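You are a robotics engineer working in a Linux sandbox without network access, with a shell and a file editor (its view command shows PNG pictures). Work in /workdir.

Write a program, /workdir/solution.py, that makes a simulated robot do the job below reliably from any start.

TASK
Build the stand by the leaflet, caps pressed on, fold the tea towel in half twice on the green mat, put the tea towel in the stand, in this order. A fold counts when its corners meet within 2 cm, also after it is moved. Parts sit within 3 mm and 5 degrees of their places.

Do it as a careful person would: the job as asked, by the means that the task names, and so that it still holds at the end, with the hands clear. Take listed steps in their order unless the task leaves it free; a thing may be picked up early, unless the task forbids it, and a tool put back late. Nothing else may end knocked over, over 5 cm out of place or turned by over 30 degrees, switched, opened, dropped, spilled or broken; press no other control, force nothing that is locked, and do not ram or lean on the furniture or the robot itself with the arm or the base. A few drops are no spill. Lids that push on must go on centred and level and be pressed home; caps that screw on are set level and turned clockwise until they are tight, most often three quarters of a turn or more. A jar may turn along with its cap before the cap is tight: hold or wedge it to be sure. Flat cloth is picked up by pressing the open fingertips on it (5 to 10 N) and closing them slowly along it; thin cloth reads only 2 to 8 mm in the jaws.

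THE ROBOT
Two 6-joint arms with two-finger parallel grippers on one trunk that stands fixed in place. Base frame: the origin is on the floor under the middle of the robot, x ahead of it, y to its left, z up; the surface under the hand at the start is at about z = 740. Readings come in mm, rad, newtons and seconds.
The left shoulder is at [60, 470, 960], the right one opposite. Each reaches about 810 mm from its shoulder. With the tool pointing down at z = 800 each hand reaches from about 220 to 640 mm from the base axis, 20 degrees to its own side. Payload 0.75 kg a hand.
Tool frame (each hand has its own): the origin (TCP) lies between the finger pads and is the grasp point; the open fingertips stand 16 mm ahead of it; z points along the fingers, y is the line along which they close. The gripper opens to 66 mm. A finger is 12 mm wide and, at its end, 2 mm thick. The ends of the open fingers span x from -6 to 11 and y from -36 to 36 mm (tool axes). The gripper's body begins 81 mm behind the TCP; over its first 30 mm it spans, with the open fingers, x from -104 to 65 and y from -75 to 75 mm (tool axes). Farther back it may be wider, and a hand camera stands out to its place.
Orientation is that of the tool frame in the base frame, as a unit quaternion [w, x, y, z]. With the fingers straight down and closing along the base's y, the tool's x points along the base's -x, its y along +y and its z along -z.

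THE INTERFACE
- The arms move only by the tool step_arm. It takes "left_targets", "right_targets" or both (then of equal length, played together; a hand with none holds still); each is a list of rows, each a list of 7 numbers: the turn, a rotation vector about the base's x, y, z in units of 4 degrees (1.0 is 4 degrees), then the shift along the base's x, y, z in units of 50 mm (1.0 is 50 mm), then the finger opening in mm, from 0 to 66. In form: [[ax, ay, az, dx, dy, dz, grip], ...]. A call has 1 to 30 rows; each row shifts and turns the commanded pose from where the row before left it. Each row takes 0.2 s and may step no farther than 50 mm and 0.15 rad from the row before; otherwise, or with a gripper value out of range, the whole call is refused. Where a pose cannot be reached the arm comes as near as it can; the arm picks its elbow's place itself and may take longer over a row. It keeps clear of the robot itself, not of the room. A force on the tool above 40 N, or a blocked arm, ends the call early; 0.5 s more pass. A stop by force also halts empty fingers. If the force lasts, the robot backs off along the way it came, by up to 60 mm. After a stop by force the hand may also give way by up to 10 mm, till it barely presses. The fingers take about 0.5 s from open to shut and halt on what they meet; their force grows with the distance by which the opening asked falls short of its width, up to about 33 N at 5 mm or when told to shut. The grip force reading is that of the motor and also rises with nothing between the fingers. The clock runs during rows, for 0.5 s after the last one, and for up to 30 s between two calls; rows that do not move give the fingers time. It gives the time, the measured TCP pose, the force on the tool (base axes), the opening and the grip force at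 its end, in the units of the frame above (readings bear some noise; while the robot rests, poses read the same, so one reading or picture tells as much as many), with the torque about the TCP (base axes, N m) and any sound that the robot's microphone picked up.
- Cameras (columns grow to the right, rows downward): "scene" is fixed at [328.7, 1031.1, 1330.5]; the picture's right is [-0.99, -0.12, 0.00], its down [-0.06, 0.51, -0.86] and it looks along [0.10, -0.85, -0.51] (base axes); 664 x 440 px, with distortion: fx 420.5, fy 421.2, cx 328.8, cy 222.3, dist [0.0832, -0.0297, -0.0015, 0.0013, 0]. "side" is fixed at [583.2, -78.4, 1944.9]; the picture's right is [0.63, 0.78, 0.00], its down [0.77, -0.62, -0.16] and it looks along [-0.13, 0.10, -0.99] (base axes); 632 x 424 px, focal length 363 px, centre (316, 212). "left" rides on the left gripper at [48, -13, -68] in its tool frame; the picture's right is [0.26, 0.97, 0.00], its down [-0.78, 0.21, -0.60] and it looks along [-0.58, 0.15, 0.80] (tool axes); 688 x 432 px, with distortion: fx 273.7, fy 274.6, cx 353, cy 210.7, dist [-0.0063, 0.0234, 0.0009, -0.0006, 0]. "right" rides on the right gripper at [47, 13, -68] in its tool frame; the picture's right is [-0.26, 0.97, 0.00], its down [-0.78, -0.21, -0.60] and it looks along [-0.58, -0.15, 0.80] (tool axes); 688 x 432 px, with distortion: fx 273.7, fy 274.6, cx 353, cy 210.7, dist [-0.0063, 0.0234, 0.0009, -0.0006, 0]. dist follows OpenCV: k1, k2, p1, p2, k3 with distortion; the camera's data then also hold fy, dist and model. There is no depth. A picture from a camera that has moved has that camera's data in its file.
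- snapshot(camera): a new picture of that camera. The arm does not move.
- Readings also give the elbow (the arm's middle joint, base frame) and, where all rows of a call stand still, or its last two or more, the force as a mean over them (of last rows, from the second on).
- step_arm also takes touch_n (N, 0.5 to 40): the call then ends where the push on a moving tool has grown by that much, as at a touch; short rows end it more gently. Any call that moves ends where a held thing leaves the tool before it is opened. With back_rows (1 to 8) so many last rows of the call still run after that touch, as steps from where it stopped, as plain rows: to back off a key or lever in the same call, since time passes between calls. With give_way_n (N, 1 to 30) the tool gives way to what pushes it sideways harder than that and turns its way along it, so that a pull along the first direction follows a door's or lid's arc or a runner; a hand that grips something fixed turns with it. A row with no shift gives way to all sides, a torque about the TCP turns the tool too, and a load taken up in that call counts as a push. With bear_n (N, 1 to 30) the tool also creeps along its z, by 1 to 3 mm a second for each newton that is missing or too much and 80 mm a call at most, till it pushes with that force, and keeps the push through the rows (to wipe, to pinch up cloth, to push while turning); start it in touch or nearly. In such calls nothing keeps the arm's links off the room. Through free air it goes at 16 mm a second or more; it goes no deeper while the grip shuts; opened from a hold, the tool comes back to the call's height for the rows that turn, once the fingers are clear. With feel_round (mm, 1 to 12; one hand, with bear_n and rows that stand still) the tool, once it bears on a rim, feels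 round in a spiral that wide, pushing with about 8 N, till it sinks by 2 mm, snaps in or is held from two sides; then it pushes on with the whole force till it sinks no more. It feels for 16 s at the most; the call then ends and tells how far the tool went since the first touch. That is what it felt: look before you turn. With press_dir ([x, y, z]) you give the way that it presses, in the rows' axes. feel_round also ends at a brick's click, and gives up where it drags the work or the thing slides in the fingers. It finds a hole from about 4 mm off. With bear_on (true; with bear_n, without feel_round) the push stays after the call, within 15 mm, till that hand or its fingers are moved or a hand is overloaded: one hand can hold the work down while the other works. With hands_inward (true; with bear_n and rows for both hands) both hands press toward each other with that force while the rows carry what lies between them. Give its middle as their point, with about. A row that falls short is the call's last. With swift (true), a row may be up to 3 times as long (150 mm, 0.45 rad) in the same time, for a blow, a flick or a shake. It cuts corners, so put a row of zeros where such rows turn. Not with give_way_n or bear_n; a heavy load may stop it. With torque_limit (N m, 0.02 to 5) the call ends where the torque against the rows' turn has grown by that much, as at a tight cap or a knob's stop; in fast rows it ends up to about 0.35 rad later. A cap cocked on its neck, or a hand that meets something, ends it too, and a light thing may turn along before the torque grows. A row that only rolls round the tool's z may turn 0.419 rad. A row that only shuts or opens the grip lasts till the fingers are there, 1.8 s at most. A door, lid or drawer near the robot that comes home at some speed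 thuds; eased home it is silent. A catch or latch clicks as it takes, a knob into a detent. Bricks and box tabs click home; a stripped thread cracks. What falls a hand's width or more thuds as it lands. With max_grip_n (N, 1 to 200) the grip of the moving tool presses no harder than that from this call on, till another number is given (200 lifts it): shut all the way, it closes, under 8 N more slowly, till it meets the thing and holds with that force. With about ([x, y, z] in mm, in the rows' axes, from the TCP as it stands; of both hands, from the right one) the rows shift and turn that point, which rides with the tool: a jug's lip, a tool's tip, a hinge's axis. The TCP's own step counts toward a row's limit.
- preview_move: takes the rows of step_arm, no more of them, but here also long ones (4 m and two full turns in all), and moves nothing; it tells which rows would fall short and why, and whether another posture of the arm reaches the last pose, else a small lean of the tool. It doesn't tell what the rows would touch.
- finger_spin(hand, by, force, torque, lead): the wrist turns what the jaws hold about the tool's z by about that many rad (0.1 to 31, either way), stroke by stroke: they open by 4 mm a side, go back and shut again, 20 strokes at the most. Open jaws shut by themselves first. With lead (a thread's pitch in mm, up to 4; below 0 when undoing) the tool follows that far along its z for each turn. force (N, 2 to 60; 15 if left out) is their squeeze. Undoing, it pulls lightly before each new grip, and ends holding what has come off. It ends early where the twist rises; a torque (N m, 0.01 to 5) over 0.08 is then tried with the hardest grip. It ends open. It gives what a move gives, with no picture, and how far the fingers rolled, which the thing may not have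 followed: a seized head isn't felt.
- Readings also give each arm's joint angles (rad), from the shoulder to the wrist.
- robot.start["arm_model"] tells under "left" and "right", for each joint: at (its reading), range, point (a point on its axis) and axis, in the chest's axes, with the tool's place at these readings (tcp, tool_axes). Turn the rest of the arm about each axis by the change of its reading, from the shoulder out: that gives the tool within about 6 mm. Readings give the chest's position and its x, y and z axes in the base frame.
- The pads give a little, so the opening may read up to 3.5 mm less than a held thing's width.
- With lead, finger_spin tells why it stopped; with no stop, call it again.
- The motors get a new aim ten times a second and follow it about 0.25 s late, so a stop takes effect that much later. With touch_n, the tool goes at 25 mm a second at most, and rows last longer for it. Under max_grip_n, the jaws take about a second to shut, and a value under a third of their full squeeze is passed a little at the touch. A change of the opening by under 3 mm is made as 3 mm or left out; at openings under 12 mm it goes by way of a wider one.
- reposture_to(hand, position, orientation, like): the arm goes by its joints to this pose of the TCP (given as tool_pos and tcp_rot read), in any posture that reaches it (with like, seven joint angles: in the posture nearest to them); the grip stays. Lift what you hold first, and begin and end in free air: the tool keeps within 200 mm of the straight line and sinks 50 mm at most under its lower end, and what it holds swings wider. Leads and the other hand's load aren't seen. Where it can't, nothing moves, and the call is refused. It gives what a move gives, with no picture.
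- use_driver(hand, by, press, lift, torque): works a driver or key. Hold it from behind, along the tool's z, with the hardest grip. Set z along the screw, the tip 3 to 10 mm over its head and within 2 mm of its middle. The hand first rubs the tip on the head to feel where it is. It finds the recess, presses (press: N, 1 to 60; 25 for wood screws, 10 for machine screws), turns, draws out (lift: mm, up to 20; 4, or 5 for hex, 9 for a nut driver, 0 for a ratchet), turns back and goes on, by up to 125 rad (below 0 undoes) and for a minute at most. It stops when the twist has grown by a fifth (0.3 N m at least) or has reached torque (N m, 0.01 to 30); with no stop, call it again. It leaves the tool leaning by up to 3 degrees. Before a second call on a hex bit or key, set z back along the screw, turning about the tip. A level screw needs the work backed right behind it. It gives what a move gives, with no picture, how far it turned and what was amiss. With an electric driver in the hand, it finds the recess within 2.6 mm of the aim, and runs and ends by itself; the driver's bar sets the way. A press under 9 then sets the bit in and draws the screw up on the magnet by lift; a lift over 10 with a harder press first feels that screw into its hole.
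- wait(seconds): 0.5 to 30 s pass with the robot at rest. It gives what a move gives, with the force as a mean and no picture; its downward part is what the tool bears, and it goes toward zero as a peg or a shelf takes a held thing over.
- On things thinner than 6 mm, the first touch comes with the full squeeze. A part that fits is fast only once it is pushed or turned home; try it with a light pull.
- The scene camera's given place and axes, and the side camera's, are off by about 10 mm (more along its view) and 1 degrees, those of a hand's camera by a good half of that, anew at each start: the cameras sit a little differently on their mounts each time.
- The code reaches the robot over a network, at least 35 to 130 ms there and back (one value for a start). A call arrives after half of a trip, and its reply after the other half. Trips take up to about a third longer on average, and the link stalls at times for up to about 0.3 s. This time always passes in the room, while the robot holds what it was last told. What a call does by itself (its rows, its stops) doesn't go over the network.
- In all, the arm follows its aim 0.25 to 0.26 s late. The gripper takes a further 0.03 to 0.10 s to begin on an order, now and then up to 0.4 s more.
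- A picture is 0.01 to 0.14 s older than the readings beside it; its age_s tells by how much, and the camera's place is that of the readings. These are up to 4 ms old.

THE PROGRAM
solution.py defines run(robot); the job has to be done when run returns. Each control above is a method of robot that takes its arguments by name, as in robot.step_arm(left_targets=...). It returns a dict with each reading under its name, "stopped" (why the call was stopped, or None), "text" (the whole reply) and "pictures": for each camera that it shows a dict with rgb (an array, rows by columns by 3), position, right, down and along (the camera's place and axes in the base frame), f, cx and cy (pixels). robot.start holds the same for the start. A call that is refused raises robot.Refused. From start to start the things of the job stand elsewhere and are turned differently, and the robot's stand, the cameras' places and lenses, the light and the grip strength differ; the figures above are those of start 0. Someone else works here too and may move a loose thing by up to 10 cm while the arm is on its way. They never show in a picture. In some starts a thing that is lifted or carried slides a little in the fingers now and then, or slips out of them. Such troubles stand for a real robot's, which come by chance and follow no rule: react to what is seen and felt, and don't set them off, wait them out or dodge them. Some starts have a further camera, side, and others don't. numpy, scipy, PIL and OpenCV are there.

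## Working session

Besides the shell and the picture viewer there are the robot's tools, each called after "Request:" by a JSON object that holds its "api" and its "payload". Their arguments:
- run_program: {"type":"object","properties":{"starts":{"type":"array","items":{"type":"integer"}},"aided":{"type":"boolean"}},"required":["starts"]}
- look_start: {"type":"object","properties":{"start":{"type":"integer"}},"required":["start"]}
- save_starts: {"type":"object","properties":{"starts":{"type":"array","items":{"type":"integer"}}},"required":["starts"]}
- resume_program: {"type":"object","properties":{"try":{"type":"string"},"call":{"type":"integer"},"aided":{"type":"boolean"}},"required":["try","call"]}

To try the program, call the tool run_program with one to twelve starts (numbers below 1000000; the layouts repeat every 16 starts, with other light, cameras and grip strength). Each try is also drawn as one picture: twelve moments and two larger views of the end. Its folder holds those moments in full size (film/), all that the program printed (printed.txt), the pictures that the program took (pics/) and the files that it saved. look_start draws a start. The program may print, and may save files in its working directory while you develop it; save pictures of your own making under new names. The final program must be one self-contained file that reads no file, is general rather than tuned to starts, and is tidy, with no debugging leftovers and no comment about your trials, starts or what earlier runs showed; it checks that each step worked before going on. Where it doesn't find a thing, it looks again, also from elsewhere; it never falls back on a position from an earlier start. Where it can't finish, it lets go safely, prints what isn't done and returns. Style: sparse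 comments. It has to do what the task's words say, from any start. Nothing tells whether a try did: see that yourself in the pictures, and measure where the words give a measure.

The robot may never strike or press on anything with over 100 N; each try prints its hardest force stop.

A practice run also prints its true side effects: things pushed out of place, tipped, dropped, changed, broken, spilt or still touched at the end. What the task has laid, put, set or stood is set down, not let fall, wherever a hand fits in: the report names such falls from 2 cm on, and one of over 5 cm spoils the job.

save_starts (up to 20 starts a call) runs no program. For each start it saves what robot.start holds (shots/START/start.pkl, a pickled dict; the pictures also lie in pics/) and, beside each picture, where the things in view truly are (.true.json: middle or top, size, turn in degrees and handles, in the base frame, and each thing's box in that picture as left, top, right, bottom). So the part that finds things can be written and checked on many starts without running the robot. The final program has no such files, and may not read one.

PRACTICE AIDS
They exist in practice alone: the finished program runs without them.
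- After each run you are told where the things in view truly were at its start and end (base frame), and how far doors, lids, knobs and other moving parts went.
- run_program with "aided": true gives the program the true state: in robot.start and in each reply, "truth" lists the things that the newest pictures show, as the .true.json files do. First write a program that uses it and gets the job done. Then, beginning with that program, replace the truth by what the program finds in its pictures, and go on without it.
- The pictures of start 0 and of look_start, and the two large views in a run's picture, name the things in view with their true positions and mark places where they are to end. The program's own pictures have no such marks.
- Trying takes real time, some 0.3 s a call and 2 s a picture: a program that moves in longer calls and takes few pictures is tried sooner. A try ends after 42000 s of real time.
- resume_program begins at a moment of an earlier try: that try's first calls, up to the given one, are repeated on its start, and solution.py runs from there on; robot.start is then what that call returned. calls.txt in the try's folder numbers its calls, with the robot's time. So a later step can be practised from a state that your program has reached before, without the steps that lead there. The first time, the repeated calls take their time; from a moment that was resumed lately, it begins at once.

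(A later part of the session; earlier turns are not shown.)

```bash
cd /workdir && cat src/c_shot.py src/d_fit.py
```

```text
# ---------------------------------------------------------------- pictures

UNSEEN, DARK, RED, TEAL, GREEN, WOOD, PALE = range(7)
CREAM = np.array([1.04, 1.0, 0.89])
FINGER = (np.array([[8.5, 0, 16.5], [8.5, 2.5, 16.5], [-6.5, 0, 16], [-34, 8, -46], [-30, 10, -80],
                    [20, 24, -36], [16, 11, -21], [10, 60, -70]]),
          np.array([[17, 18, -29], [17, 45, -33], [14, 75, -44], [20, 10, -62], [10, 60, -70]]))


class Shot:
    """A picture of a hand camera, with the camera's calibrated pose."""

    def __init__(self, picture, arm):
        self.arm, self.opening = arm, arm.opening
        self.rgb = np.ascontiguousarray(picture['rgb'])
        self.lens = np.array([[picture['f'], 0, picture['cx']], [0, picture.get('fy', picture['f']), picture['cy']], [0, 0, 1]])
        self.dist = np.array(picture.get('dist', np.zeros(5)), float)
        self.read = arm.ik(camera_pose(picture) @ inverse(arm.mount))
        self.locate()
        self.smooth = cv2.GaussianBlur(self.rgb.astype(np.float32), (0, 0), 0.6)
        self.clear = self.beside_fingers()

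    def locate(self):
        self.camera = self.arm.true_camera(self.read)
        self.tool = self.arm.fk(self.read + self.arm.offsets(self.read))

    def beside_fingers(self):
        mask = np.ones(self.rgb.shape[:2], np.uint8)
        for hull, side in itertools.product(FINGER, (-1, 1)):
            local = apply(inverse(self.camera) @ self.tool, (hull + [0, self.opening / 2, 0]) * [1, side, 1])
            pixels = local[:, :2] / np.maximum(local[:, 2:], 2) * np.diag(self.lens)[:2] + self.lens[:2, 2]
            cv2.fillConvexPoly(mask, cv2.convexHull(pixels.round().astype(np.int32)), 0)
        return cv2.erode(mask, np.ones((5, 5)), borderValue=0)

    def colours(self):
        """The colour class of each pixel."""
        red, green, blue = np.moveaxis(self.smooth * self.arm.tint + 1, -1, 0)
        bright = green > 0.5 * np.percentile(green[self.clear > 0], 95)
        warm = np.log(red / blue)
        classes = np.select(
            [(red > 1.7 * green) & (red > 45), (red < 0.68 * green) & (blue > 0.87 * green) & (green > 30),
             (red < 0.72 * green) & (green > 30), (warm > 0.27) & (red > green) & (red > 60), bright & (red > 0.92 * green)],
            [RED, TEAL, GREEN, WOOD, PALE], DARK)
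        return classes.astype(np.uint8) * self.clear

    def colour_at(self, points):
        return lookup(self.colours, self.project(points), cv2.INTER_NEAREST)

    def project(self, points):
        """Pixels of points in the base frame; far outside the picture for points beside or behind it."""
        local = (np.asarray(points, float) - self.camera[:3, 3]) @ self.camera[:3, :3]
        depth = np.maximum(local[..., 2], 1e-3)
        x, y = np.clip(local[..., 0] / depth, -3, 3), np.clip(local[..., 1] / depth, -3, 3)
        k1, k2, p1, p2, k3 = self.dist
        r2 = np.minimum(x * x + y * y, 3.0)
        radial = 1 + r2 * (k1 + r2 * (k2 + r2 * k3))
        u = x * radial + 2 * p1 * x * y + p2 * (r2 + 2 * x * x)
        v = y * radial + p1 * (r2 + 2 * y * y) + 2 * p2 * x * y
        pixels = np.stack([u * self.lens[0, 0] + self.lens[0, 2], v * self.lens[1, 1] + self.lens[1, 2]], -1)
        return np.where(local[..., 2:] > 1, pixels, -1e4)

    def rays(self, pixels):
        flat = cv2.undistortPoints(np.asarray(pixels, float).reshape(-1, 1, 2), self.lens, self.dist)[:, 0]
        return np.c_[flat, np.ones(len(flat))] @ self.camera[:3, :3].T

    def on_plane(self, pixels, z):
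        rays = self.rays(pixels)
        return self.camera[:3, 3] + rays * ((z - self.camera[2, 3]) / np.minimum(rays[:, 2:], -1e-3))


def lookup(image, pixels, smooth=cv2.INTER_LINEAR):
    """Values of an image at pixels of any shape; zero outside it."""
    grid = np.asarray(pixels, np.float32)
    flat = grid if grid.ndim == 3 else grid.reshape(-1, 1, 2)
    return cv2.remap(image, flat, None, smooth).reshape(grid.shape[:-1] + image.shape[2:])


class Chart:
    """A level grid of points, for seeing pictures as from straight above."""

    def __init__(self, low, high, cell):
        self.low, self.cell = np.array(low[:2], float), cell
        self.x, self.y = np.meshgrid(np.arange(low[0], high[0], cell), np.arange(low[1], high[1], cell))

    def pixels(self, shot, z):
        return shot.project(np.stack([self.x, self.y, np.full_like(self.x, z)], -1))

    def colours(self, shots, z):
        """Colour classes at height z, each from the picture that sees the spot best."""
        classes, best = np.zeros(self.x.shape, np.uint8), np.full(self.x.shape, np.inf)
        for shot in shots:
            x, y, height = shot.camera[:3, 3] - z * UP
            seen = lookup(shot.colours, self.pixels(shot, z), cv2.INTER_NEAREST)
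            cost = np.where(seen > 0, ((self.x - x) ** 2 + (self.y - y) ** 2 + height ** 2) / height, np.inf)
            classes, best = np.where(cost < best, seen, classes), np.minimum(cost, best)
        return classes

    def place(self, cells):
        return self.low + self.cell * np.asarray(cells, float)

    def cells(self, points):
        return (np.asarray(points, float)[..., :2] - self.low) / self.cell


# ---------------------------------------------------------------- self-calibration

CLOTH = TABLE + 1.0
ERROR_SPREAD = np.array([2, 1, 1, 4, 3, 3, 5, 5, 5, 0.5, 0.5, 0.5, 0.03, 0.05, 0.3, 0.3])


def calibration_poses(arm, centre):
    """Views of centre that differ in every joint."""
    poses = []
    for heading, pitch, roll, distance, slant in (
            (0, 0, 0, 250, 18), (-55, 10, 20, 230, 25), (-100, -5, 0, 250, 10), (-20, 30, -25, 190, 10),
            (0, -18, 10, 170, 35), (55, 10, -15, 220, 20), (100, 0, 22, 240, 20), (20, 30, 25, 290, 10),
            (0, 15, 0, 330, 40)):
        axes = tool_pose(centre, arm.natural_heading(centre) + arm.side * rad(heading), rad(pitch), arm.side * rad(roll))
        sight = axes[:3, :3] @ ry(-rad(slant)) @ UP
        pose = shifted(axes, -distance * sight - axes[:3, :3] @ arm.mount[:3, 3])
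        pose[2, 3] = max(pose[2, 3], TABLE + 115)
        for _ in range(40):
            if arm.margin(pose) > 0.15:
                poses.append(pose)
                break
            pose = shifted(pose, -10 * toward(arm.natural_heading(pose[:3, 3])))
    return poses


def shared_points(shots, centre):
    """Rays of the spots on the cloth's level that two pictures share: (picture, picture, ray, ray)."""
    chart = Chart(centre[:2] - [230, 290], centre[:2] + [230, 290], 0.8)
    sift, found = cv2.SIFT_create(900, contrastThreshold=0.02), []
    for shot in shots:
        pixels = chart.pixels(shot, CLOTH)
        grey = cv2.cvtColor(shot.rgb, cv2.COLOR_RGB2GRAY)
        bright = cv2.erode((cv2.blur(grey, (5, 5)) > 0.3 * np.percentile(grey, 90)).astype(np.uint8), np.ones((9, 9)))
        mask = cv2.erode(lookup(bright, pixels, cv2.INTER_NEAREST), np.ones((9, 9)))
        keys, marks = sift.detectAndCompute(lookup(grey, pixels, cv2.INTER_CUBIC), mask)
        spots = chart.place(np.reshape([key.pt for key in keys], (-1, 2)))
        local = apply(inverse(shot.camera), np.c_[spots, np.full(len(spots), CLOTH)])
        found.append((spots, marks, local / local[:, 2:]))
    pairs, chance = [], np.random.default_rng(0)
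    for i, j in itertools.combinations(range(len(shots)), 2):
        if min(len(found[i][0]), len(found[j][0])) < 15:
            continue
        near = cv2.BFMatcher().knnMatch(found[i][1], found[j][1], k=2)
        near = np.array([(m.queryIdx, m.trainIdx) for m, n in near if m.distance < 0.75 * n.distance])
        if len(near) < 15:
            continue
        _, good = cv2.findHomography(found[i][0][near[:, 0]], found[j][0][near[:, 1]], cv2.RANSAC, 1.5)
        if good is not None and good.sum() >= 15:
            pairs += [(i, j, found[i][2][a], found[j][2][b]) for a, b in chance.permutation(near[good[:, 0] > 0])[:40]]
    return pairs


def balance(arm, shots, centre):
    """Takes the towel's cream as the measure of the camera's colour cast."""
    chart = Chart(centre[:2] - 100, centre[:2] + 100, 4.0)
    spots = np.concatenate([lookup(shot.smooth * shot.clear[..., None], chart.pixels(shot, CLOTH)).reshape(-1, 3)
                            for shot in shots if shot.arm is arm])
    spots = spots[(spots[:, 1] > 100) & (spots.max(1) < 245) & (spots[:, 0] > 0.85 * spots[:, 1])]
    if len(spots) > 500:
        arm.tint = (CREAM / np.median(spots / spots[:, 1:2], axis=0)).astype(np.float32)


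def calibrate(arms, shots, centre):
    """Fits joint offsets and camera mounts so that all pictures agree; returns the misfit in pixels."""
    pairs = shared_points(shots, centre)
    if len(pairs) < 400:
        return np.inf
    first, second, out, back = (np.array(column) for column in zip(*pairs))

    def misfit(x):
        errors = dict(zip(arms, x.reshape(len(arms), -1)))
        cameras = np.array([shot.arm.true_camera(shot.read, errors[shot.arm]) for shot in shots])
        rays = np.einsum('nij,nj->ni', cameras[first, :3, :3], out)
        spots = cameras[first, :3, 3] + rays * (CLOTH - cameras[first, 2, 3:]) / rays[:, 2:]
        seen = np.einsum('nji,nj->ni', cameras[second, :3, :3], spots - cameras[second, :3, 3])
        return (shots[0].lens[0, 0] * (seen[:, :2] / seen[:, 2:] - back[:, :2])).ravel()

    x, spread = np.zeros(16 * len(arms)), np.tile(ERROR_SPREAD, len(arms))
    for scale in (20.0, 3.0, 1.0, 0.7):
        weight = 0.15 / np.hypot(1, misfit(x) / scale)
        x = least_squares(lambda x: np.r_[weight * misfit(x), x / spread], x, max_nfev=8).x
    for arm, errors in zip(arms, x.reshape(len(arms), -1)):
        arm.errors = errors
        arm.goal = arm.pose
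        say('cal', arm.name, errors)  #dev
    for shot in shots:
        shot.locate()
    for arm in arms:
        balance(arm, shots, centre)
    say('cal pairs', len(pairs), 'misfit', float(np.median(np.abs(misfit(x)))), np.bincount(np.r_[first, second]))  #dev
    return np.median(np.abs(misfit(x)))


# ---------------------------------------------------------------- fitting shapes to edges

class Shape:
    """Blocks (low, high), upright rods (x, y, foot, top, radius) and level rings (x, y, z, radius).

    Screens are blocks that only hide.
    """

    def __init__(self, blocks=(), rods=(), rings=(), screens=()):
        self.blocks, self.screens = np.reshape(blocks, (-1, 2, 3)), np.reshape(screens, (-1, 2, 3))
        self.rods, self.rings = rods, rings

    def edges(self, eye):
        """Points on the edges that eye sees, with their directions and the points of close parallel edges."""
        found = []

        def add(points, ways, owner=None, beside=None):
            others = [block for k, block in enumerate(self.blocks) if k != owner] + list(self.screens)
            free = ~hidden(points, eye, others)
            beside = points + 1e3 if beside is None else beside
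            found.append(np.stack(np.broadcast_arrays(points, ways, beside), 1)[free])

        for k, (low, high) in enumerate(self.blocks):
            for along, side in itertools.product((0, 1), (0, 1)):
                across, steps = 1 - along, np.arange(low[along] + 2.5, high[along] - 2, 4.0)
                top = np.tile([low, high][side], (len(steps), 1)).astype(float)
                top[:, along], top[:, 2] = steps, high[2]
                faces = (eye[across] - top[0, across]) * (2 * side - 1) > 0
                add(top, np.eye(3)[along], k, top - (high - low) * UP if faces else None)
        for x, y, foot, top, radius in self.rods:
            away = bearing(np.array([x, y]) - eye[:2])
            spread = np.arccos(min(radius / max(norm(eye[:2] - [x, y]), 1e-6), 1))
            if spread > 1:
                for side in (-1, 1):
                    heights = np.arange(foot + 3, top - 1, 2.5)[:, None]
                    add([x, y, 0] + radius * toward(away + side * (np.pi - spread)) + heights * UP, UP)
            turns = away + (np.pi - spread) * np.linspace(-1, 1, 12)
            add(*ring(x, y, top - 1, radius, turns))
        for x, y, z, radius in self.rings:
            add(*ring(x, y, z, radius, np.linspace(0, 2 * np.pi, int(4 * radius), endpoint=False)), 0)
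        return np.concatenate(found).transpose(1, 0, 2)


def ring(x, y, z, radius, turns):
    out = np.array([toward(turn) for turn in turns])
    return [x, y, z] + radius * out, np.cross(UP, out)


def hidden(points, eye, blocks, margin=0.8):
    out = np.zeros(len(points), bool)
    way = np.where(np.abs(eye - points) < 1e-6, 1e-6, eye - points)
    for low, high in blocks:
        first, second = (low - margin - points) / way, (high + margin - points) / way
        enters, leaves = np.minimum(first, second).max(1), np.maximum(first, second).min(1)
        out |= (enters < leaves) & (leaves > 0)
    return out


def nudge(pose, change):
    """The pose shifted (mm) and turned (degrees) about its own axes."""
    return pose @ frame(change[:3], spin(rad(change[3:])))


def edge_profiles(shape, pose, shot, reach):
    """Contrast across each edge point in view, and how a change of the pose moves the point across."""
    points, ways, beside = shape.edges(apply(inverse(pose), shot.camera[:3, 3]))
    pixels = shot.project(apply(pose, points))
    ways = shot.project(apply(pose, points + 0.1 * ways)) - pixels
    ways /= np.maximum(norm(ways, axis=1, keepdims=True), 1e-9)
    across = ways[:, ::-1] * [-1, 1]
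    gap = np.abs(((shot.project(apply(pose, beside)) - pixels) * across).sum(1))
    seen = (lookup(shot.clear, pixels, cv2.INTER_NEAREST) > 0) & ((gap > 2.5) | (gap < 0.4))
    if not seen.any():
        return np.zeros((0, 4 * reach + 1)), np.zeros((0, 6)), points[seen]
    points, pixels, ways, across = points[seen], pixels[seen], ways[seen], across[seen]
    steps = np.arange(-2 * reach - 1, 2 * reach + 2) / 2
    line = pixels[:, None] + steps[:, None] * across[:, None]
    colours = sum(lookup(shot.smooth, line + along * ways[:, None]) for along in (-0.8, 0.8)) / 2
    contrast = norm(colours[:, 2:] - colours[:, :-2], axis=2) / (colours.mean((1, 2))[:, None] + 40)
    contrast *= lookup(shot.clear, line[:, 1:-1], cv2.INTER_NEAREST)
    moves = [((shot.project(apply(nudge(pose, 0.01 * axis), points)) - pixels) * across).sum(1) / 0.01 for axis in np.eye(6)]
    return contrast, np.transpose(moves), points


def edge_offsets(contrast, width):
    """Pixels to the best edge near each profile's middle, and its weight."""
    steps = (np.arange(contrast.shape[1]) - contrast.shape[1] // 2) / 2
    peak = np.pad((contrast[:, 1:-1] >= contrast[:, :-2]) & (contrast[:, 1:-1] > contrast[:, 2:]), ((0, 0), (1, 1)))
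    merit = peak * np.sqrt(contrast) * np.exp(-0.5 * (steps / width) ** 2)
    rows, best = np.arange(len(contrast)), np.clip(merit.argmax(1), 1, len(steps) - 2)
    before, at, after = (contrast[rows, best + k] for k in (-1, 0, 1))
    offsets = steps[best] + 0.25 * (after - before) / np.maximum(2 * at - before - after, 1e-6) * peak[rows, best]
    return offsets, peak[rows, best] * at ** 2 / (at ** 2 + 0.06 ** 2)


def search(shape, pose, shots, spread, count=6000):
    """The pose within spread (mm and degrees, own axes) whose edges lie best on those of the pictures."""
    trials = np.random.default_rng(0).uniform(-1, 1, (count, 6)) * spread
    contrast, moves, _ = (np.concatenate(part) for part in zip(*(edge_profiles(shape, pose, shot, 24) for shot in shots)))
    if len(contrast) < 10:
        return pose
    merit = np.pad(cv2.GaussianBlur(contrast ** 2 / (contrast ** 2 + 0.08 ** 2), (9, 1), 0), ((0, 0), (1, 1)))
    rows, best = np.arange(0, len(merit), len(merit) // 300 + 1), np.zeros(6)
    for share in (1.0, 0.3):
        changes = best + share * trials
        columns = np.clip((2 * changes @ moves[rows].T).round().astype(int) + merit.shape[1] // 2, 0, merit.shape[1] - 1)
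        best = changes[merit[rows, columns].sum(1).argmax()]
    return nudge(pose, best)


def fit(shape, pose, shots, spread):
    """Refines a pose that is right to some pixels; returns it and the share of its edges that the pictures bear out."""
    total, support = np.zeros(6), 0.0
    for width in (2.0, 1.5, 1.0, 0.8):
        contrast, moves, _ = (np.concatenate(part) for part in zip(*(edge_profiles(shape, pose, shot, 4) for shot in shots)))
        if len(contrast) < 10:
            return pose, 0.0
        offsets, weights = edge_offsets(contrast, width)
        moves, change = moves * spread, np.zeros(6)
        for _ in range(4):
            trust = weights / (1 + (2 * (offsets - moves @ change) / width) ** 2)
            change = np.linalg.solve((moves.T * trust) @ moves + np.eye(6), (moves.T * trust) @ offsets - total)
        pose, total = nudge(pose, change * spread), total + change
        support = np.mean(weights * (np.abs(offsets - moves @ change) < 1))
    return pose, support
```

```bash
cd /workdir && cat src/e_find.py src/f_hand.py dev/e18.py dev/devtools.py dev/lib.py dev/build.py
```

```text
# ---------------------------------------------------------------- the parts and how they are found

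SLAT_WIDTH, SLAT_HEIGHT, HOLE, HOLE_INSET = 18.0, 11.0, 4.85, 10.0
BASE, TRAY = TABLE + 12.0, TABLE + 9.0
DOWEL_X, DOWEL_Y, DOWEL, RED_TOP, WOOD_TOP = 130.0, 100.0, 3.95, 55.0, 67.0
CAP, CAP_HEIGHT = 12.0, 19.0


class Bar:
    """A kind of slat. Its frame lies in the middle of its underside, with x along it."""

    def __init__(self, name, colour, length, sign=()):
        self.name, self.colour, self.length = name, colour, length
        self.span = length - 2 * HOLE_INSET
        self.block = np.array([[-length / 2, -SLAT_WIDTH / 2, 0], [length / 2, SLAT_WIDTH / 2, SLAT_HEIGHT]])
        self.holes = np.array([[side * self.span / 2, 0, SLAT_HEIGHT] for side in (-1, 1)])
        self.shape = Shape([self.block, *sign], rings=[(*hole, HOLE) for hole in self.holes])


LONG, SHORT = Bar('long slat', WOOD, 280.0), Bar('short slat', TEAL, 220.0)
BOARD = Bar('price board', DARK, 220.0, [[[-85, -4, SLAT_HEIGHT], [85, 4, 53]]])


def stand_shape(screens=()):
    """The stand's frame lies in the middle of the base's top, with x toward the wooden dowels."""
    rods = [(x, y, 0, WOOD_TOP if x > 0 else RED_TOP, DOWEL) for x in (-DOWEL_X, DOWEL_X) for y in (-DOWEL_Y, DOWEL_Y)]
    return Shape([[[-143, -113, -12], [143, 113, 0]]], rods, screens=screens)


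def share_of(colour, points, shots):
    """Which share of the points has that colour, going by the pictures that see them."""
    seen = np.array([shot.colour_at(points) for shot in shots])
    return (seen == colour).sum(0).sum(-1) / np.maximum((seen > 0).sum(0).sum(-1), 1)


def find_holes(shots, chart, z):
    """Dark spots in wood or teal: (colour, place), those seen most squarely first."""
    holes, turns = [], np.arange(8) * np.pi / 4
    for shot in shots:
        pixels = chart.pixels(shot, z)
        green = lookup(shot.smooth[..., 1] * shot.clear, pixels)
        around = np.sort([np.roll(green, (6.8 / chart.cell * toward(turn)[:2]).round().astype(int), (1, 0))
                          for turn in turns], axis=0)
        depth = cv2.GaussianBlur(green, (0, 0), 2.2 / chart.cell) / (around[1:4].mean(0) + 1)
        lowest = (depth == cv2.erode(depth, np.ones((11, 11)))) & (depth < 0.75) & (around[0] > 0)
        for spot in chart.place(np.argwhere(lowest)[:, ::-1]):
            rim = ring(*spot, z, 7.0, turns)[0]
            for colour in (WOOD, TEAL):
                if (shot.colour_at(rim) == colour).sum() >= 6 and shot.colour_at([[*spot, z]])[0] not in (UNSEEN, RED):
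                    holes.append((norm(spot - shot.camera[:2, 3]), colour, at_height(spot, z), shot))
    kept = []
    for _, colour, spot, shot in sorted(holes, key=lambda hole: hole[0]):
        if all(norm(spot - other) > 12 for _, other, _ in kept):
            kept.append((colour, spot, shot))
    return kept


def find_slats(shots, low, high):
    """The slats in a region: (bar, pose), best first. One end may be covered."""
    level = TRAY + 7
    holes, found = find_holes(shots, Chart(low, high, 1.0), level), []
    for (colour, spot, shot), bar in itertools.product(holes, (LONG, SHORT)):
        if colour != bar.colour:
            continue
        line = np.linspace(12, bar.span - 40, 30)[:, None]
        mates = [other for kind, other, _ in holes if kind == colour and abs(norm(other - spot) / bar.span - 1) < 0.07]
        for other in mates:
            if share_of(colour, spot + line * unit(other - spot), shots) > 0.75:
                found.append((1.0, bar, frame((spot + other) / 2, rz(bearing(other - spot)))))
        turns = rad(np.arange(0, 360, 0.5))
        axes = np.array([rz(turn) for turn in turns])
        lanes = [spot + line * axes[:, None, :, 0] + side * axes[:, None, :, 1] for side in (-13, -5, 5, 13)]
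        shades = [lookup(shot.smooth * shot.clear[..., None], shot.project(lane)) for lane in lanes]
        seen = np.min(shades, axis=(0, 3)) > 0
        steps = [np.minimum(norm(a - b, axis=2) / (norm(a + b, axis=2) + 1), 0.08) for a, b in (shades[:2], shades[2:])]
        filled = np.minimum(share_of(colour, lanes[1], shots), share_of(colour, lanes[2], shots))
        merit = filled + (seen * sum(steps)).sum(1) / (seen.sum(1) + 3)
        best = merit.argmax()
        if filled[best] > 0.75:
            found.append((0.0, bar, frame(spot + bar.span / 2 * axes[best, :, 0], axes[best])))
    slats = []
    for _, bar, pose in sorted(found, key=lambda item: -item[0]):
        pose = raised(pose, -SLAT_HEIGHT)
        if all(not lies_along(bar, pose, other) for _, other in slats):
            slats.append((bar, pose))
    return slats


def lies_along(bar, pose, other):
    ends = apply(inverse(other) @ pose, bar.holes)
    return abs(ends[:, 1].mean()) < 14 and abs(ends[:, 0].mean()) < bar.span / 2 and np.ptp(ends[:, 1]) < 50


def find_stand(shots, low, high):
    """The stand's pose and how well the pictures bear it out."""
    chart = Chart(low, high, 3.0)
    colours = chart.colours(shots, BASE)
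    pale = np.select([colours == PALE, (colours == WOOD) | (colours == GREEN) | (colours == RED)], [1, -1], 0).astype(np.float32)
    x, y = np.meshgrid(*[np.arange(-70, 71) * chart.cell] * 2)
    peaks = []
    for turn in rad(np.arange(-90, 90, 2.0)):
        c, s = np.cos(turn), np.sin(turn)
        out = np.maximum(np.abs(c * x + s * y) - 143, np.abs(c * y - s * x) - 113)
        merit = cv2.filter2D(pale, -1, (-np.sign(out) * (np.abs(out) < 20)).astype(np.float32), borderType=cv2.BORDER_CONSTANT)
        peaks.append((merit.max(), turn, chart.place(np.unravel_index(merit.argmax(), merit.shape)[::-1])))
    _, turn, spot = max(peaks, key=lambda peak: peak[0])
    shape = stand_shape()
    pose = search(shape, frame(at_height(spot, BASE), rz(turn)), shots, np.array([6, 6, 0, 0, 0, 2]))
    pose, _ = fit(shape, pose, shots, np.array([3, 3, 2, 0.2, 0.2, 1]))
    shafts = [[-DOWEL_X, y, z] for y in (-DOWEL_Y, DOWEL_Y) for z in range(10, 50, 4)]
    pose = max((pose, pose @ frame(axes=rz(np.pi))), key=lambda option: share_of(RED, apply(option, shafts), shots))
    pose, support = fit(shape, pose, shots, np.array([3, 3, 2, 0.2, 0.2, 1]))
    return pose, support if share_of(RED, apply(pose, shafts), shots) > 0.5 else 0.0


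def find_caps(shots, low, high):
    """Places of the solid red blobs of a cap's size."""
    level, chart, caps = TRAY + 10, Chart(low, high, 1.0), []
    for shot in shots:
        colours = lookup(shot.colours, chart.pixels(shot, level), cv2.INTER_NEAREST)
        red = cv2.morphologyEx((colours == RED).astype(np.uint8), cv2.MORPH_CLOSE, np.ones((3, 3)))
        solid = cv2.morphologyEx(red, cv2.MORPH_OPEN, cv2.getStructuringElement(cv2.MORPH_ELLIPSE, (17, 17)))
        _, _, stats, middles = cv2.connectedComponentsWithStats(solid)
        for area, spot in zip(stats[1:, cv2.CC_STAT_AREA], chart.place(middles[1:])):
            if area < 1400:
                caps.append((norm(spot - shot.camera[:2, 3]), at_height(spot, level)))
    kept = []
    for _, spot in sorted(caps, key=lambda cap: cap[0]):
        if all(norm(spot - other) > 20 for other in kept):
            kept.append(spot)
    return kept


# ---------------------------------------------------------------- looking, taking and setting down

CAMERA_TURN = rad(14.5)
CLEAR = TABLE + 145


def leaned(arm, pose, pivot=None, margin=0.1):
    """The pose, leaned away from the shoulder about pivot just enough to be in reach."""
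    pivot = pose[:3, 3] if pivot is None else pivot
    axis = toward(arm.natural_heading(pivot) - np.pi / 2)
    for angle in rad(np.arange(0, 60, 2.0)):
        option = frame(pivot, spin(axis * angle)) @ shifted(pose, -pivot)
        if arm.margin(option) > margin:
            return option
    return pose


def view_pose(arm, target, heading, distance, slant=9.0, tilt=0.0):
    """The camera faces heading and sees target slant degrees below its picture's top, tilt degrees off the vertical."""
    pose = tool_pose(target, heading - arm.side * CAMERA_TURN)
    sight = rz(heading) @ ry(np.pi - rad(slant)) @ UP
    pose = shifted(pose, -distance * sight - pose[:3, :3] @ arm.mount[:3, 3])
    pose = frame(target, spin(toward(heading - np.pi / 2) * rad(tilt - slant))) @ shifted(pose, -target)
    return leaned(arm, pose, target, 0.15)


def handy(arm, point, heading):
    """heading or its opposite, whichever suits the wrist; it is biased toward the middle of the table."""
    best = arm.natural_heading(point) - 0.25 * arm.side
    return best + wrap(heading - best, np.pi)


class Hands(Rig):
    """Moves that serve every kind of part."""

    def travel(self, arm, *poses, height=CLEAR, opening=None):
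        """Goes to the first pose over the given height, and on through the others."""
        start, end = arm.goal, poses[0]
        over = [leaned(arm, raised(pose, height - pose[2, 3]), margin=0.0) for pose in (start, end) if pose[2, 3] < height - 1]
        if opening is not None and start[2, 3] < height - 1:
            self.move(arm, over.pop(0))
        arm.grip = arm.grip if opening is None else opening
        self.move(arm, *over, *poses)

    def rest(self, arm):
        self.travel(arm, tool_pose(arm.shoulder + [280, 0, 20], 0))

    def look(self, arm, target, heading, distance, slant=9.0, tilt=9.0, tag=''):
        self.travel(arm, view_pose(arm, target, heading, distance, slant, tilt), opening=OPEN)
        return self.shoot(arm, tag)

    def grasp(self, arm, pose, opening):
        """Comes down along the fingers and shuts them; returns the width held."""
        back = -pose[:3, 2]
        self.travel(arm, shifted(pose, 45 * back), shifted(pose, 22 * back), opening=opening)
        self.settle(arm, within=1.2)
        self.move(arm, pose, speed=50)
        return self.jaws(arm, 0)

    def let_go(self, arm, by=14.0):
        self.jaws(arm, min(arm.opening + by, OPEN))
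        self.move(arm, leaned(arm, shifted(arm.goal, -30 * arm.goal[:3, 2]), margin=0.0), speed=100)
def measure_bar(rig, arm, bar, guess):
    centre = apply(guess, [0, 0, SLAT_HEIGHT])
    shot = rig.look(arm, centre, handy(arm, centre, bearing(guess[:, 1])), 190, tag='bar')
    if bar is BOARD:
        pose = search(bar.shape, guess, [shot], np.array([8, 8, 0, 0, 0, 3]))
    else:
        found = [p for k, p in find_slats([shot], centre[:2] - 200, centre[:2] + 200) if k is bar]
        pose = min(found, key=lambda p: norm(p[:2, 3] - centre[:2]))
        if pose[:3, 0] @ guess[:3, 0] < 0: pose = pose @ frame(axes=rz(np.pi))
        ends = apply(pose, bar.holes); eye = shot.camera[:3, 3]
        holes = [h[1] for h in find_holes([shot], Chart(centre[:2] - 200, centre[:2] + 200, 1.0), ends[0, 2])]
        ends = np.array([min(holes, key=lambda h: norm(h - e)) for e in ends])
        if abs(norm(ends[1] - ends[0]) / bar.span - 1) < 0.1:
            ends = eye + (ends - eye) * bar.span / norm(ends[1] - ends[0])
            pose = frame(ends.mean(0) - SLAT_HEIGHT * UP, rz(bearing(ends[1] - ends[0])))
    pose, support = fit(bar.shape, pose, [shot], np.array([2, 2, 2, 0.1, 0.5, 1]))
    say('BAR', bar.name, pose[:3, 3], deg(bearing(pose[:, 0])), support)
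    return pose

def grip_pose(arm, bar, pose):
    tips = apply(pose, [0, 0, 31 if bar is BOARD else 2.0])
    return leaned(arm, tool_pose(tips + TIP * UP, handy(arm, tips, bearing(pose[:, 0]))), tips, margin=0.03)

def measure_stand(rig, stand, screens):
    R = rig.right; ahead = bearing(stand[:, 0])
    shots = [rig.look(R, apply(stand, [-100, 60, 0]), ahead - 0.2, 270, 12, 16, 'stand'), rig.look(R, apply(stand, [100, -60, 0]), ahead + 1.5, 270, 12, 18, 'stand')]
    shape = stand_shape(screens)
    pose = search(shape, stand, shots, np.array([5, 5, 0, 0, 0, 1.5]))
    pose, support = fit(shape, pose, shots, np.array([3, 3, 1, 0.1, 0.1, 1]))
    d = inverse(stand) @ pose
    say('STAND', pose[:3, 3], deg(bearing(pose[:, 0])), support, 'moved', d[:3, 3], deg(turn_of(d)))
    return pose

def far_hole(shot, bar, held):
    """Where the hole that the camera sees lies, in the held bar's frame."""
    pose = shot.tool @ held
    hole = min(bar.holes, key=lambda h: apply(held, h)[0])
    x, y = np.meshgrid(np.arange(-60, 60.1, 0.5), np.arange(-4, 4.1, 0.5), indexing='ij')
    green = lookup(shot.smooth[..., 1], shot.project(apply(pose, hole + np.stack([x, y, 0 * x], -1)))).mean(1)
    g = cv2.GaussianBlur(green[:, None], (1, 0), 0, sigmaY=4)[:, 0]
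    depth = g[15:-15] / (np.minimum(green[:-30], green[30:]) + 1)
    return x[15 + depth.argmin(), 0] * np.sign(hole[0]), float(depth.min())

def insert(rig, bar, held, stand, spot, radius, off=(0, 0, 0)):
    R = rig.right
    place = stand @ spot
    if (place @ inverse(held))[:3, 0] @ toward(handy(R, place[:3, 3], bearing(place[:, 0]))) > 0: place = place @ frame(axes=rz(np.pi))
    tops = [WOOD_TOP if x > 0 else RED_TOP for x in apply(spot, bar.holes)[:, 0]]
    aim = nudge(place, np.array([off[0], off[1], 0, 0, 0, off[2]]))
    def at(h, dx=0, dy=0): return raised(aim @ frame([dx, dy, 0]), h - spot[2, 3]) @ inverse(held)
    rig.travel(R, at(max(tops) + 22), at(max(tops) + 6), height=at(max(tops) + 22)[2, 3]); rig.settle(R, within=0.8)
    def err():
        d = inverse(place) @ R.pose @ held
        return np.r_[d[:2, 3], d[2, 3] + spot[2, 3], deg(turn_of(d))]
    shot = rig.shoot(R, 'hover'); say('  hover', err(), far_hole(shot, bar, held))
    hs = np.arange(max(tops) + 2, min(tops) - 7, -0.35)
    path = [at(h, radius * np.cos(k * 0.6), radius * np.sin(k * 0.6)) for k, h in enumerate(hs)]
    f0 = R.force
    stop = rig.follow({R: path + [at(hs[-1] - 1)]}, speed=max(3.5, radius * 5))
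    shot = rig.shoot(R, 'engaged'); fh = far_hole(shot, bar, held); e = err()
    ok = abs(fh[0]) < 4 and e[2] < hs[-1] + 2
    say('  ENGAGED' if ok else '  BLOCKED', radius, off, e, hs[-1] - 1, fh, R.force - f0, stop)
    return ok, at

def take(rig, arm, bar, guess):
    pose = measure_bar(rig, arm, bar, guess)
    w = rig.grasp(arm, grip_pose(arm, bar, pose), 22 if bar is BOARD else 32)
    held = inverse(arm.pose) @ pose
    if arm is rig.right:
        shot = rig.shoot(arm, 'ref')
        h0 = held.copy(); held[1, 3] = 0
        held = frame(held[:3, 3], rz(-wrap(bearing(held[:, 0]), np.pi)) @ held[:3, :3])
        p, support = fit(bar.shape, shot.tool @ held, [shot], np.array([0.3, 1, 0.3, 0.3, 0.3, 0.5]))
        held = inverse(shot.tool) @ p
        say('HELD', w, h0[:3, 3], held[:3, 3], deg(wrap(bearing(held[:, 0]), np.pi)), deg(held[2, :2]), support, far_hole(shot, bar, held))
    return held

def put(rig, arm, held, pose, height=None):
    T = pose @ inverse(held)
    rig.travel(arm, raised(T, 12), height=height or T[2, 3] + 50); rig.move(arm, raised(T, -1), speed=30); rig.let_go(arm)

def run(robot):
    try:
        rig = Hands(robot); centre = np.array([430, 0, CLOTH]); S = []; L, R = rig.arms
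        for arm in rig.arms: rig.resync(arm, rest_pose(arm))
        for arm in rig.arms:
            for pose in calibration_poses(arm, centre):
                rig.move(arm, pose); S.append(rig.shoot(arm, 'cal'))
            rig.rest(arm)
        calibrate(rig.arms, S, centre)
        S = [rig.look(L, np.array([x, y, TRAY]), 0, 370, 10, t, 'survey') for x, y, t in ((300, 420, 5), (410, 330, 5), (520, 430, 5), (640, 350, 12), (750, 400, 25))]
        slats = find_slats(S, (220, 60), (880, 760)); say(len(slats), len(find_caps(S, (220, 60), (880, 760))))
        S = [rig.look(R, np.array([x, y, BASE]), 0, 370, 10, t, 'survey') for x, y, t in ((330, -430, 5), (500, -380, 5))]
        stand, support = find_stand(S, (180, -760), (800, -100))
        stand = measure_stand(rig, stand, ())
        held = take(rig, R, BOARD, stand @ frame(axes=rz(np.pi / 2)))
        put(rig, R, held, frame(at_height(apply(stand, [0, -190, 0]), TABLE), stand[:3, :3]), height=BASE + 130)
        rig.rest(R)
        rng = np.random.default_rng(1); screens = []
        for bar, spot in ((LONG, frame([0, -100, 0])), (LONG, frame([0, 100, 0])), (SHORT, frame([130, 0, 11], rz(np.pi / 2))), (SHORT, frame([-130, 0, 11], rz(np.pi / 2)))):
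            k = min((k for k in range(len(slats)) if slats[k][0] is bar), key=lambda k: slats[k][1][0, 3])
            held = take(rig, L, bar, slats.pop(k)[1])
            swap = frame([350, 0, CLOTH], rz(0 if held[0, 0] < 0 else np.pi))
            put(rig, L, held, swap); rig.rest(L)
            held = take(rig, R, bar, swap)
            for n, (radius, off) in enumerate([(0, (0, 0, 0)), (1.5, (0, 0, 0)), (1.5, (2, 0, 0)), (1.5, (0, 2, 0))] + [(1.5, (0, 0, 0))] * 3):
                ok, at = insert(rig, bar, held, stand, spot, radius, off)
                if ok and n >= 3: break
                rig.move(R, at(85), speed=60)
                if not ok:
                    swap = frame([350, 0, CLOTH], rz(0 if held[0, 0] < 0 else np.pi))
                    put(rig, R, held, swap, height=R.goal[2, 3]); stand = measure_stand(rig, stand, screens); held = take(rig, R, bar, swap)
            rig.move(R, at(spot[2, 3] + 8), speed=60); rig.move(R, at(spot[2, 3] - 1), speed=30); say('  down', (R.pose - R.goal)[:3, 3], R.force)
            rig.let_go(R)
            c = apply(spot, bar.block); screens.append([c.min(0), c.max(0)])
            stand = measure_stand(rig, stand, screens)
    except Exception:
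        say(traceback.format_exc())
def load_cal(rig, run):
    with open(f'/workdir/runs/{run}/log.pkl', 'rb') as f:
        while True:
            try: e = pickle.load(f)
            except Exception: break
            if e[0] == 'shot':
                arm = getattr(rig, e[3]); arm.errors = e[5]; arm.mount = e[6]
    for arm in rig.arms: arm.goal = arm.pose

def peek(rig, tag, cams=('scene', 'side')):
    for c in cams:
        r = rig.robot.snapshot(camera=c); rig.calls += 1
        keep('peek', tag, c, r['pictures'][c]['rgb'])
    rig.truth = r.get('truth')
    for t in rig.truth or []:
        if t['name'] == 'tea towel':
            say('PEEK', rig.calls, tag, t.get('own_corners'), t.get('top_z'), t.get('lies_open'))
            return np.array(t['own_corners'])

def rest_pose(arm):
    return tool_pose(arm.shoulder + [260, 0, 40], 0)

def resumed(robot, s, cal):
    now = robot.start
    class R:
        start = pickle.load(open(f'/workdir/shots/{s}/start.pkl', 'rb'))
    rig = Rig(R); rig.robot = robot
    rig.take(robot.wait(seconds=0.5)); load_cal(rig, cal)
    for arm in rig.arms:
        arm.aim = arm.read.copy()
        arm.grip = 0 if arm.opening < 12 else min(66, arm.opening)
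    return rig

def run_number():
    import os
    return int(os.path.basename(os.getcwd()).split('_')[0])
import sys,glob,types,pickle,numpy as np,cv2
sol=types.ModuleType('sol'); sys.modules['sol']=sol
exec(compile(''.join(open(f).read() for f in sorted(glob.glob('/workdir/src/*.py'))),'/workdir/dev/_all.py','exec'),sol.__dict__)
open('/workdir/dev/_all.py','w').write(''.join(open(f).read() for f in sorted(glob.glob('/workdir/src/*.py'))))
from sol import *
np.set_printoptions(precision=2,suppress=True,linewidth=200)
def start(s): return pickle.load(open(f'/workdir/shots/{s%16}/start.pkl','rb'))
def rundir(r): return glob.glob(f'/workdir/runs/{r}')[0] if '/' not in r else r
def records(r,kind=None):
    out=[]
    with open(rundir(r)+'/log.pkl','rb') as f:
        while True:
            try: e=pickle.load(f)
            except Exception: break
            if kind is None or e[0]==kind: out.append(e)
    return out
_S0=None
_T={}
def tints(r):
    if r not in _T:
        S=shots(r,'cal',False); _T[r]={}
        for h in ('left','right'):
            Q=[s for s in S if s.arm.name==h]
            if Q:
                for s in Q: s.arm=Q[0].arm
                balance(Q[0].arm,Q,np.array([430,0,741.])); _T[r][h]=Q[0].arm.tint
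    return _T[r]
PAL=np.array([[0,0,0],[70,70,70],[255,0,0],[0,200,220],[0,130,0],[220,160,60],[255,255,255]],np.uint8)
def shots(r,tag=None,tint=True):
    global _S0
    _S0=_S0 or start(0); out=[]
    E=records(r,'shot'); last={e[3]:e[5] for e in E}
    for _,n,t,h,pic,err,mount,op,truth in E:
        if not err.any(): err=last[h]
        if tag is not None and not t.startswith(tag): continue
        a=Arm(h,_S0); a.errors=err; a.mount=mount; a.opening=op
        a.tint=tints(r).get(h,a.tint) if tint else a.tint
        s=Shot(pic,a); s.tag=t; s.n=n; s.truth=truth; out.append(s)
    return out
def grid(ims,fn='/workdir/view/a.png',cols=2,scale=1,labels=None):
    ims=[np.ascontiguousarray(i if i.ndim==3 else np.dstack([i]*3)) for i in ims]
    if scale!=1: ims=[cv2.resize(i,None,fx=scale,fy=scale,interpolation=cv2.INTER_AREA if scale<1 else cv2.INTER_CUBIC) for i in ims]
    H=max(i.shape[0] for i in ims);W=max(i.shape[1] for i in ims)
    out=np.zeros((H*((len(ims)+cols-1)//cols),W*min(cols,len(ims)),3),np.uint8)
    for k,i in enumerate(ims):
        y,x=k//cols*H,k%cols*W; out[y:y+i.shape[0],x:x+i.shape[1]]=i
        if labels: cv2.putText(out,str(labels[k]),(x+3,y+14),0,0.5,(255,255,0),1)
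    cv2.imwrite(fn,out[:,:,::-1])
def dots(im,uv,c=(0,255,0),r=1):
    for u in np.reshape(uv,(-1,2)):
        if np.abs(u).max()<3000: cv2.circle(im,(int(round(u[0]*16)),int(round(u[1]*16))),int(r*16),c,-1,cv2.LINE_AA,4)
def truth_things(s):
    import json
    seen={}
    for f in glob.glob(f'/workdir/shots/{s%16}/pics/*.true.json'):
        for t in json.load(open(f))['things']: seen[(t['name'],tuple(t.get('centre',t.get('top'))))]=t
    return list(seen.values())
def overlay(s,things):
    im=s.rgb.copy()
    for t in things:
        if 'centre' not in t or 'yaw' not in t: continue
        T=frame(t['centre'],rz(rad(t['yaw'])))
        if 'slat' in t['name'] and 'board' not in t['name']:
            L=t['size'][0]/2; dots(im,s.project(apply(T,[[a*L,b*9,5.5] for a in(-1,1) for b in (-1,1)]+[[L-10,0,5.5],[10-L,0,5.5]])),(255,0,255))
        if t['name']=='stand':
            dots(im,s.project(apply(T,[[a*113,b*143,-27.5] for a in(-1,1) for b in (-1,1)]+[[a*100,b*130,z] for a in(-1,1) for b in (-1,1) for z in (-27.5,39.5)])),(0,0,255))
        if t['name']=='dowel cap': dots(im,s.project(apply(T,[[0,0,9.5]])),(0,255,0))
    return im
def peeks(r,cam='scene',box=None): 
    E=[e for e in records(r,'peek') if e[2]==cam]
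    return [e[3] if box is None else e[3][box[1]:box[3],box[0]:box[2]] for e in E],[e[1] for e in E]
def draw_fit(im,shape,pose,s):
    c,m,p=edge_profiles(shape,pose,s,4)
    if not len(c): return im
    o,w=edge_offsets(c,0.8); good=(np.abs(o)<1)&(w>0.4); k=im.shape[1]/s.rgb.shape[1]
    uv=(s.project(apply(pose,p))+0.5)*k-0.5
    dots(im,uv[good],(0,255,0),0.8); dots(im,uv[~good],(255,0,255),0.8); return im
def xyy(p): return np.r_[p[:3,3],deg(bearing(p[:3,0]))]
import sys,glob,re
# usage: build.py [final] [extra files...]
args=sys.argv[1:]; final='final' in args; extra=[a for a in args if a!='final']
src=''.join(open(f).read() for f in sorted(glob.glob('/workdir/src/*.py')))
for f in extra: src+='\n\n'+open(f).read()
if final:
    src='\n'.join(l for l in src.split('\n') if not l.rstrip().endswith('#dev'))
    src=re.sub(r'\n{4,}','\n\n\n',src); src=src.replace('Rotation\n\n\nTABLE','Rotation\n\nTABLE')
compile(src,'s','exec')
open('/workdir/solution.py','w').write(src)
```

```bash
cd /workdir/dev
grep -n -E "hover|BLOCK|ENGAG|settle" ../runs/024_start0/log.txt | sed -n 1,60p | cut -c1-170; python3 - <<'E'
from lib import *
E=records('024_start0','step')
sh=[e[1] for e in records('024_start0','shot') if e[2]=='hover']
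print(sh)
for _,n,L in E:
    if sh[0]-8<=n<=sh[0]+3 or sh[1]-8<=n<=sh[1]+3:
        for name,aim,read,f,m,mf,sl in L:
            print(n,name[0],deg(read),deg(read-aim),sl.round(1))
E
```

```text
35:      settle [ 0.02 -0.55  1.39  0.16 -0.1  -0.51]
36:      settle [-0.58 -0.45  0.09  0.01  0.07 -0.18]
41:      settle [ 1.29 -1.93  1.48 -0.04 -0.14 -0.11]
42:      settle [ 0.38 -0.41  0.78  0.05 -0.22  0.06]
45:      settle [ 1.22  0.96  4.06  0.33 -0.39  0.24]
46:      settle [ 0.93  0.25  0.54 -0.36  0.07  0.23]
49:      settle [ 4.05  0.15  3.09  0.04 -0.64  0.04]
50:      settle [-0.67  0.65 -0.8   0.1   0.05  0.05]
51:      settle [ 2.24 -0.45  0.98  0.08 -0.06 -0.07]
52:      settle [ 2.84 -0.45  1.68  0.07 -0.18 -0.19]
53:      settle [-0.37 -0.65  0.2   0.08 -0.07 -0.3 ]
54:   shot 101 right hover t 165.9 [ 483.26 -444.22  838.71]
55:  hover [ 0.27 -0.71 72.8   0.09 -0.06  0.3 ] (np.float64(-0.0), 0.5479844808578491)
57:  BLOCKED 0 (0, 0, 0) [ 1.95 -0.16 46.41  0.05  0.17  0.23] 47.0 (np.float64(5.5), 0.7921894788742065) [5.9 0.7 1.4] None
63:      settle [ 1.4   2.11  3.27  0.69 -0.27 -0.16]
64:      settle [ 0.21  0.5   1.36  0.23  0.07 -0.05]
65:      settle [ 0.4  -0.6  -0.23 -0.11 -0.04 -0.05]
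68:      settle [ 5.37  0.85  5.58  0.1  -0.83 -0.03]
69:      settle [ 0.84 -0.06 -0.93  0.18  0.31 -0.37]
70:      settle [-1.87 -0.34 -3.71  0.2   0.43 -0.25]
71:      settle [ 4.86 -1.25  3.27 -0.1  -0.35  0.09]
72:      settle [ 4.96  0.06  4.59  0.2  -1.07 -0.14]
73:   shot 131 right hover t 218.2 [ 478.04 -445.32  834.41]
74:  hover [ 5.76  0.83 68.35  0.34 -1.03  0.14] (np.float64(7.5), 0.52425217628479)
76:  BLOCKED 1.5 (0, 0, 0) [ 4.09 -0.53 44.67  0.14 -0.24  0.07] 47.0 (np.float64(11.5), 0.7687820792198181) [ 1.2 -0.6 -0.4] None
82:      settle [ 0.67  1.69  3.66  0.45 -0.16  0.47]
83:      settle [-1.03 -1.02  0.17 -0.23  0.07  0.24]
84:      settle [-1.64 -1.83 -2.93 -0.58  0.3   0.13]
85:      settle [ 0.57  1.19  2.07  0.23 -0.27  0.01]
86:      settle [ 0.27  1.29  2.37  0.23 -0.27 -0.1 ]
89:      settle [ 3.31 -0.45  3.42  0.09 -0.68 -0.21]
90:      settle [-0.61  0.14 -0.68  0.37 -0.01  0.03]
91:      settle [1.9  0.02 1.2  0.37 0.1  0.02]
92:      settle [ 3.24  0.96  1.04 -0.45 -0.3   0.38]
93:      settle [ 0.09 -3.25  0.13  0.03  0.02  0.03]
94:   shot 163 right hover t 274.6 [ 478.85 -441.7   839.04]
95:  hover [ 3.14 -3.2  72.87  0.02  0.02 -0.03] (np.float64(-0.0), 0.5570185780525208)
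97:  BLOCKED 1.5 (2, 0, 0) [ 2.73 -0.26 46.08  0.2   0.26 -0.1 ] 47.0 (np.float64(15.5), 0.8079720139503479) [4.8 0.4 2.3] None
103:      settle [ 3.79 -2.54  3.53  0.3  -0.05  0.01]
104:      settle [ 0.6   0.97  2.13  0.42 -0.06  0.46]
105:      settle [ 0.4   0.48 -1.38 -0.15 -0.05  0.01]
106:      settle [-1.39 -1.32  2.33 -0.37  0.07 -0.34]
107:      settle [ 2.59 -0.02  2.15  0.53 -0.4   0.01]
110:      settle [ 4.15  0.5   3.48  0.14 -0.59  0.02]
111:      settle [ 0.93  0.21 -1.41 -0.03 -0.   -0.08]
112:      settle [-1.06 -0.3  -2.31 -0.21  0.59  0.03]
113:      settle [-0.89 -3.81 -0.02  0.22  0.33 -0.9 ]
114:      settle [-0.39 -3.61  0.98  0.2   0.1  -1.01]
115:   shot 195 right hover t 330.7 [ 476.85 -443.12  845.63]
116:  hover [ 0.75 -1.61 72.02  0.19  0.13  1.01] (np.float64(25.0), 0.6013582944869995)
118:  BLOCKED 1.5 (0, 2, 0) [ 1.77 -2.42 53.71 -0.23  0.67  0.12] 47.0 (np.float64(43.5), 0.615074098110199) [ 2.9 -0.6 16.3] None
124:      settle [ 1.66  2.79 10.06  1.15 -0.5   0.25]
125:      settle [ 1.06  0.77  0.94 -0.11 -0.04  0.02]
126:      settle [-0.78 -2.24  1.5   0.24 -0.38 -0.07]
127:      settle [-1.98 -1.65  0.79  0.35 -0.15 -0.19]
128:      settle [-0.94  0.86  1.95  0.24  0.07 -0.2 ]
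131:      settle [ 3.95  0.13  3.75  0.2  -0.42  0.18]
132:      settle [ 0.75  0.94  1.57  0.11 -0.18  0.42]
133:      settle [ 0.73 -4.15  0.38 -0.23 -0.15 -0.49]
134:      settle [-0.98 -3.16 -2.63  0.05  0.4   0.08]
[101, 131, 163, 195, 227, 256, 288, 332, 343, 354, 365, 412, 422, 432, 442, 485, 495, 505, 515]
93 r [59.   53.88 61.66  1.   65.39 59.72] [0.39 0.51 0.23 0.09 0.35 0.3 ] [-1.  1.  1.  1. -1.  1.]
95 r [  3.66  24.33 100.36   0.47  56.41  12.46] [ 0.48  0.07  0.71  0.19 -0.44  0.24] [-1.   1.   1.  -1.  -1.  -0.9]
96 r [  3.52  24.6  100.19   0.42  56.9   12.46] [ 0.49  0.12  1.25  0.15 -0.14  0.24] [-1.   1.  -1.  -1.   1.  -0.9]
97 r [ 3.46 24.53 99.39  0.31 57.09 12.47] [0.43 1.59 1.08 0.03 0.05 0.25] [-1.  -1.  -1.  -1.   1.  -0.9]
98 r [  3.62  24.35 100.12   0.33  56.65  12.5 ] [-0.16  1.41  0.53  0.06 -0.22  0.29] [ 1.  -1.   1.  -1.  -1.  -0.9]
99 r [  3.62  24.39 100.21   0.35  56.63  12.37] [ 0.4   0.24  1.27  0.07 -0.41  0.16] [-1.   1.  -1.  -1.   1.  -0.9]
100 r [ 3.63 24.67 99.39  0.33 57.06 12.28] [ 0.52  0.36  1.1   0.05 -0.29  0.07] [-1.   1.  -1.  -1.   1.  -0.9]
102 r [  3.61  26.37 101.08   0.28  53.33  12.39] [ 0.44 -0.08  0.57  0.02 -0.48  0.11] [-1.   1.   1.  -1.  -1.  -0.6]
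103 r [  3.61  27.19 101.21   0.31  52.49  12.37] [ 0.43  0.04  0.48  0.05 -0.4   0.06] [-1.   1.   1.  -1.  -1.  -0.6]
123 r [58.43 54.87 59.66  0.94 66.27 58.16] [ 0.32  0.73 -0.19  0.03  0.42  0.16] [-1.  1.  1.  1. -1. -1.]
125 r [  3.72  24.   101.26   0.41  56.31  12.44] [ 0.63 -0.22  1.56  0.07 -0.45  0.51] [-1.  1.  1. -1. -1. -1.]
126 r [  3.38  24.72 100.53   0.44  56.54  12.08] [ 0.58  0.01  1.54  0.09 -0.4   0.13] [-1.  1. -1. -1.  1. -1.]
127 r [  3.54  24.11 100.06   0.25  56.5   12.  ] [-0.17  1.21  2.   -0.1  -0.77  0.05] [ 1. -1. -1. -1.  1. -1.]
128 r [ 3.56 24.18 99.3   0.23 57.08 12.15] [ 0.42  0.07  1.69 -0.39 -0.55  0.2 ] [-1.  1. -1.  1.  1. -1.]
129 r [  3.58  24.31 100.71   0.64  56.3   12.28] [ 0.57 -0.13  1.07 -0.25 -0.48  0.33] [-1.  1.  1.  1. -1. -1.]
130 r [  3.52  24.82 100.14   0.34  57.08  12.16] [ 0.66  0.19  1.15 -0.03  0.13  0.21] [-1.  1. -1. -1.  1. -1.]
132 r [  3.57  26.13 101.18   0.48  53.79  12.23] [-0.27  1.46  0.48  0.14 -0.09 -0.22] [-0.5  0.8  1.  -1.  -1.  -0.5]
133 r [  3.64  27.29 101.42   0.37  52.52  12.36] [ 0.39  0.34  0.64  0.03 -0.28  0.32] [-0.5  0.8  1.  -1.  -1.  -0.5]
```

```bash
cd /workdir && cat > dev/e19.py <<'E'
def run(robot):
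    try:
        rig = Hands(robot); R = rig.right
        rig.resync(R, rest_pose(R))
        for n, (x, y, h) in enumerate([(480, -445, 0.1), (560, -300, 1.6), (350, -300, 1.5), (450, -260, 0.3)]):
            for rows, dz, drift in ((1, 4.0, 0), (4, 4.0, 0), (2, 4.0, 1), (2, 2.0, 1)):
                top = tool_pose([x, y, 900], h)
                rig.move(R, raised(top, 40)); rig.move(R, top, speed=60)
                say('pose', n, rows, dz, drift)
                q0 = R.ik(top); lag = R.lag(q0, R.slack); off = np.zeros(6)
                for k in range(10):
                    aims = []
                    for r in range(rows):
                        t = k + (r + 1) / rows
                        aims.append(R.ik(raised(top, -dz * t)) - lag + drift * t * rad([0.12, 0, 0, 0.1, 0, 0.1]))
                    before = R.read.copy(); a0 = R.aim.copy()
                    rig.send({R: aims})
                    say('  ', deg(R.aim - a0), deg(R.read - before), deg(R.read - R.aim))
                R.goal = R.pose; R.slack = np.sign(R.aim - a0)
    except Exception:
        say(traceback.format_exc())
E
python3 dev/build.py dev/devtools.py dev/e19.py
```

```text
(no output)
```

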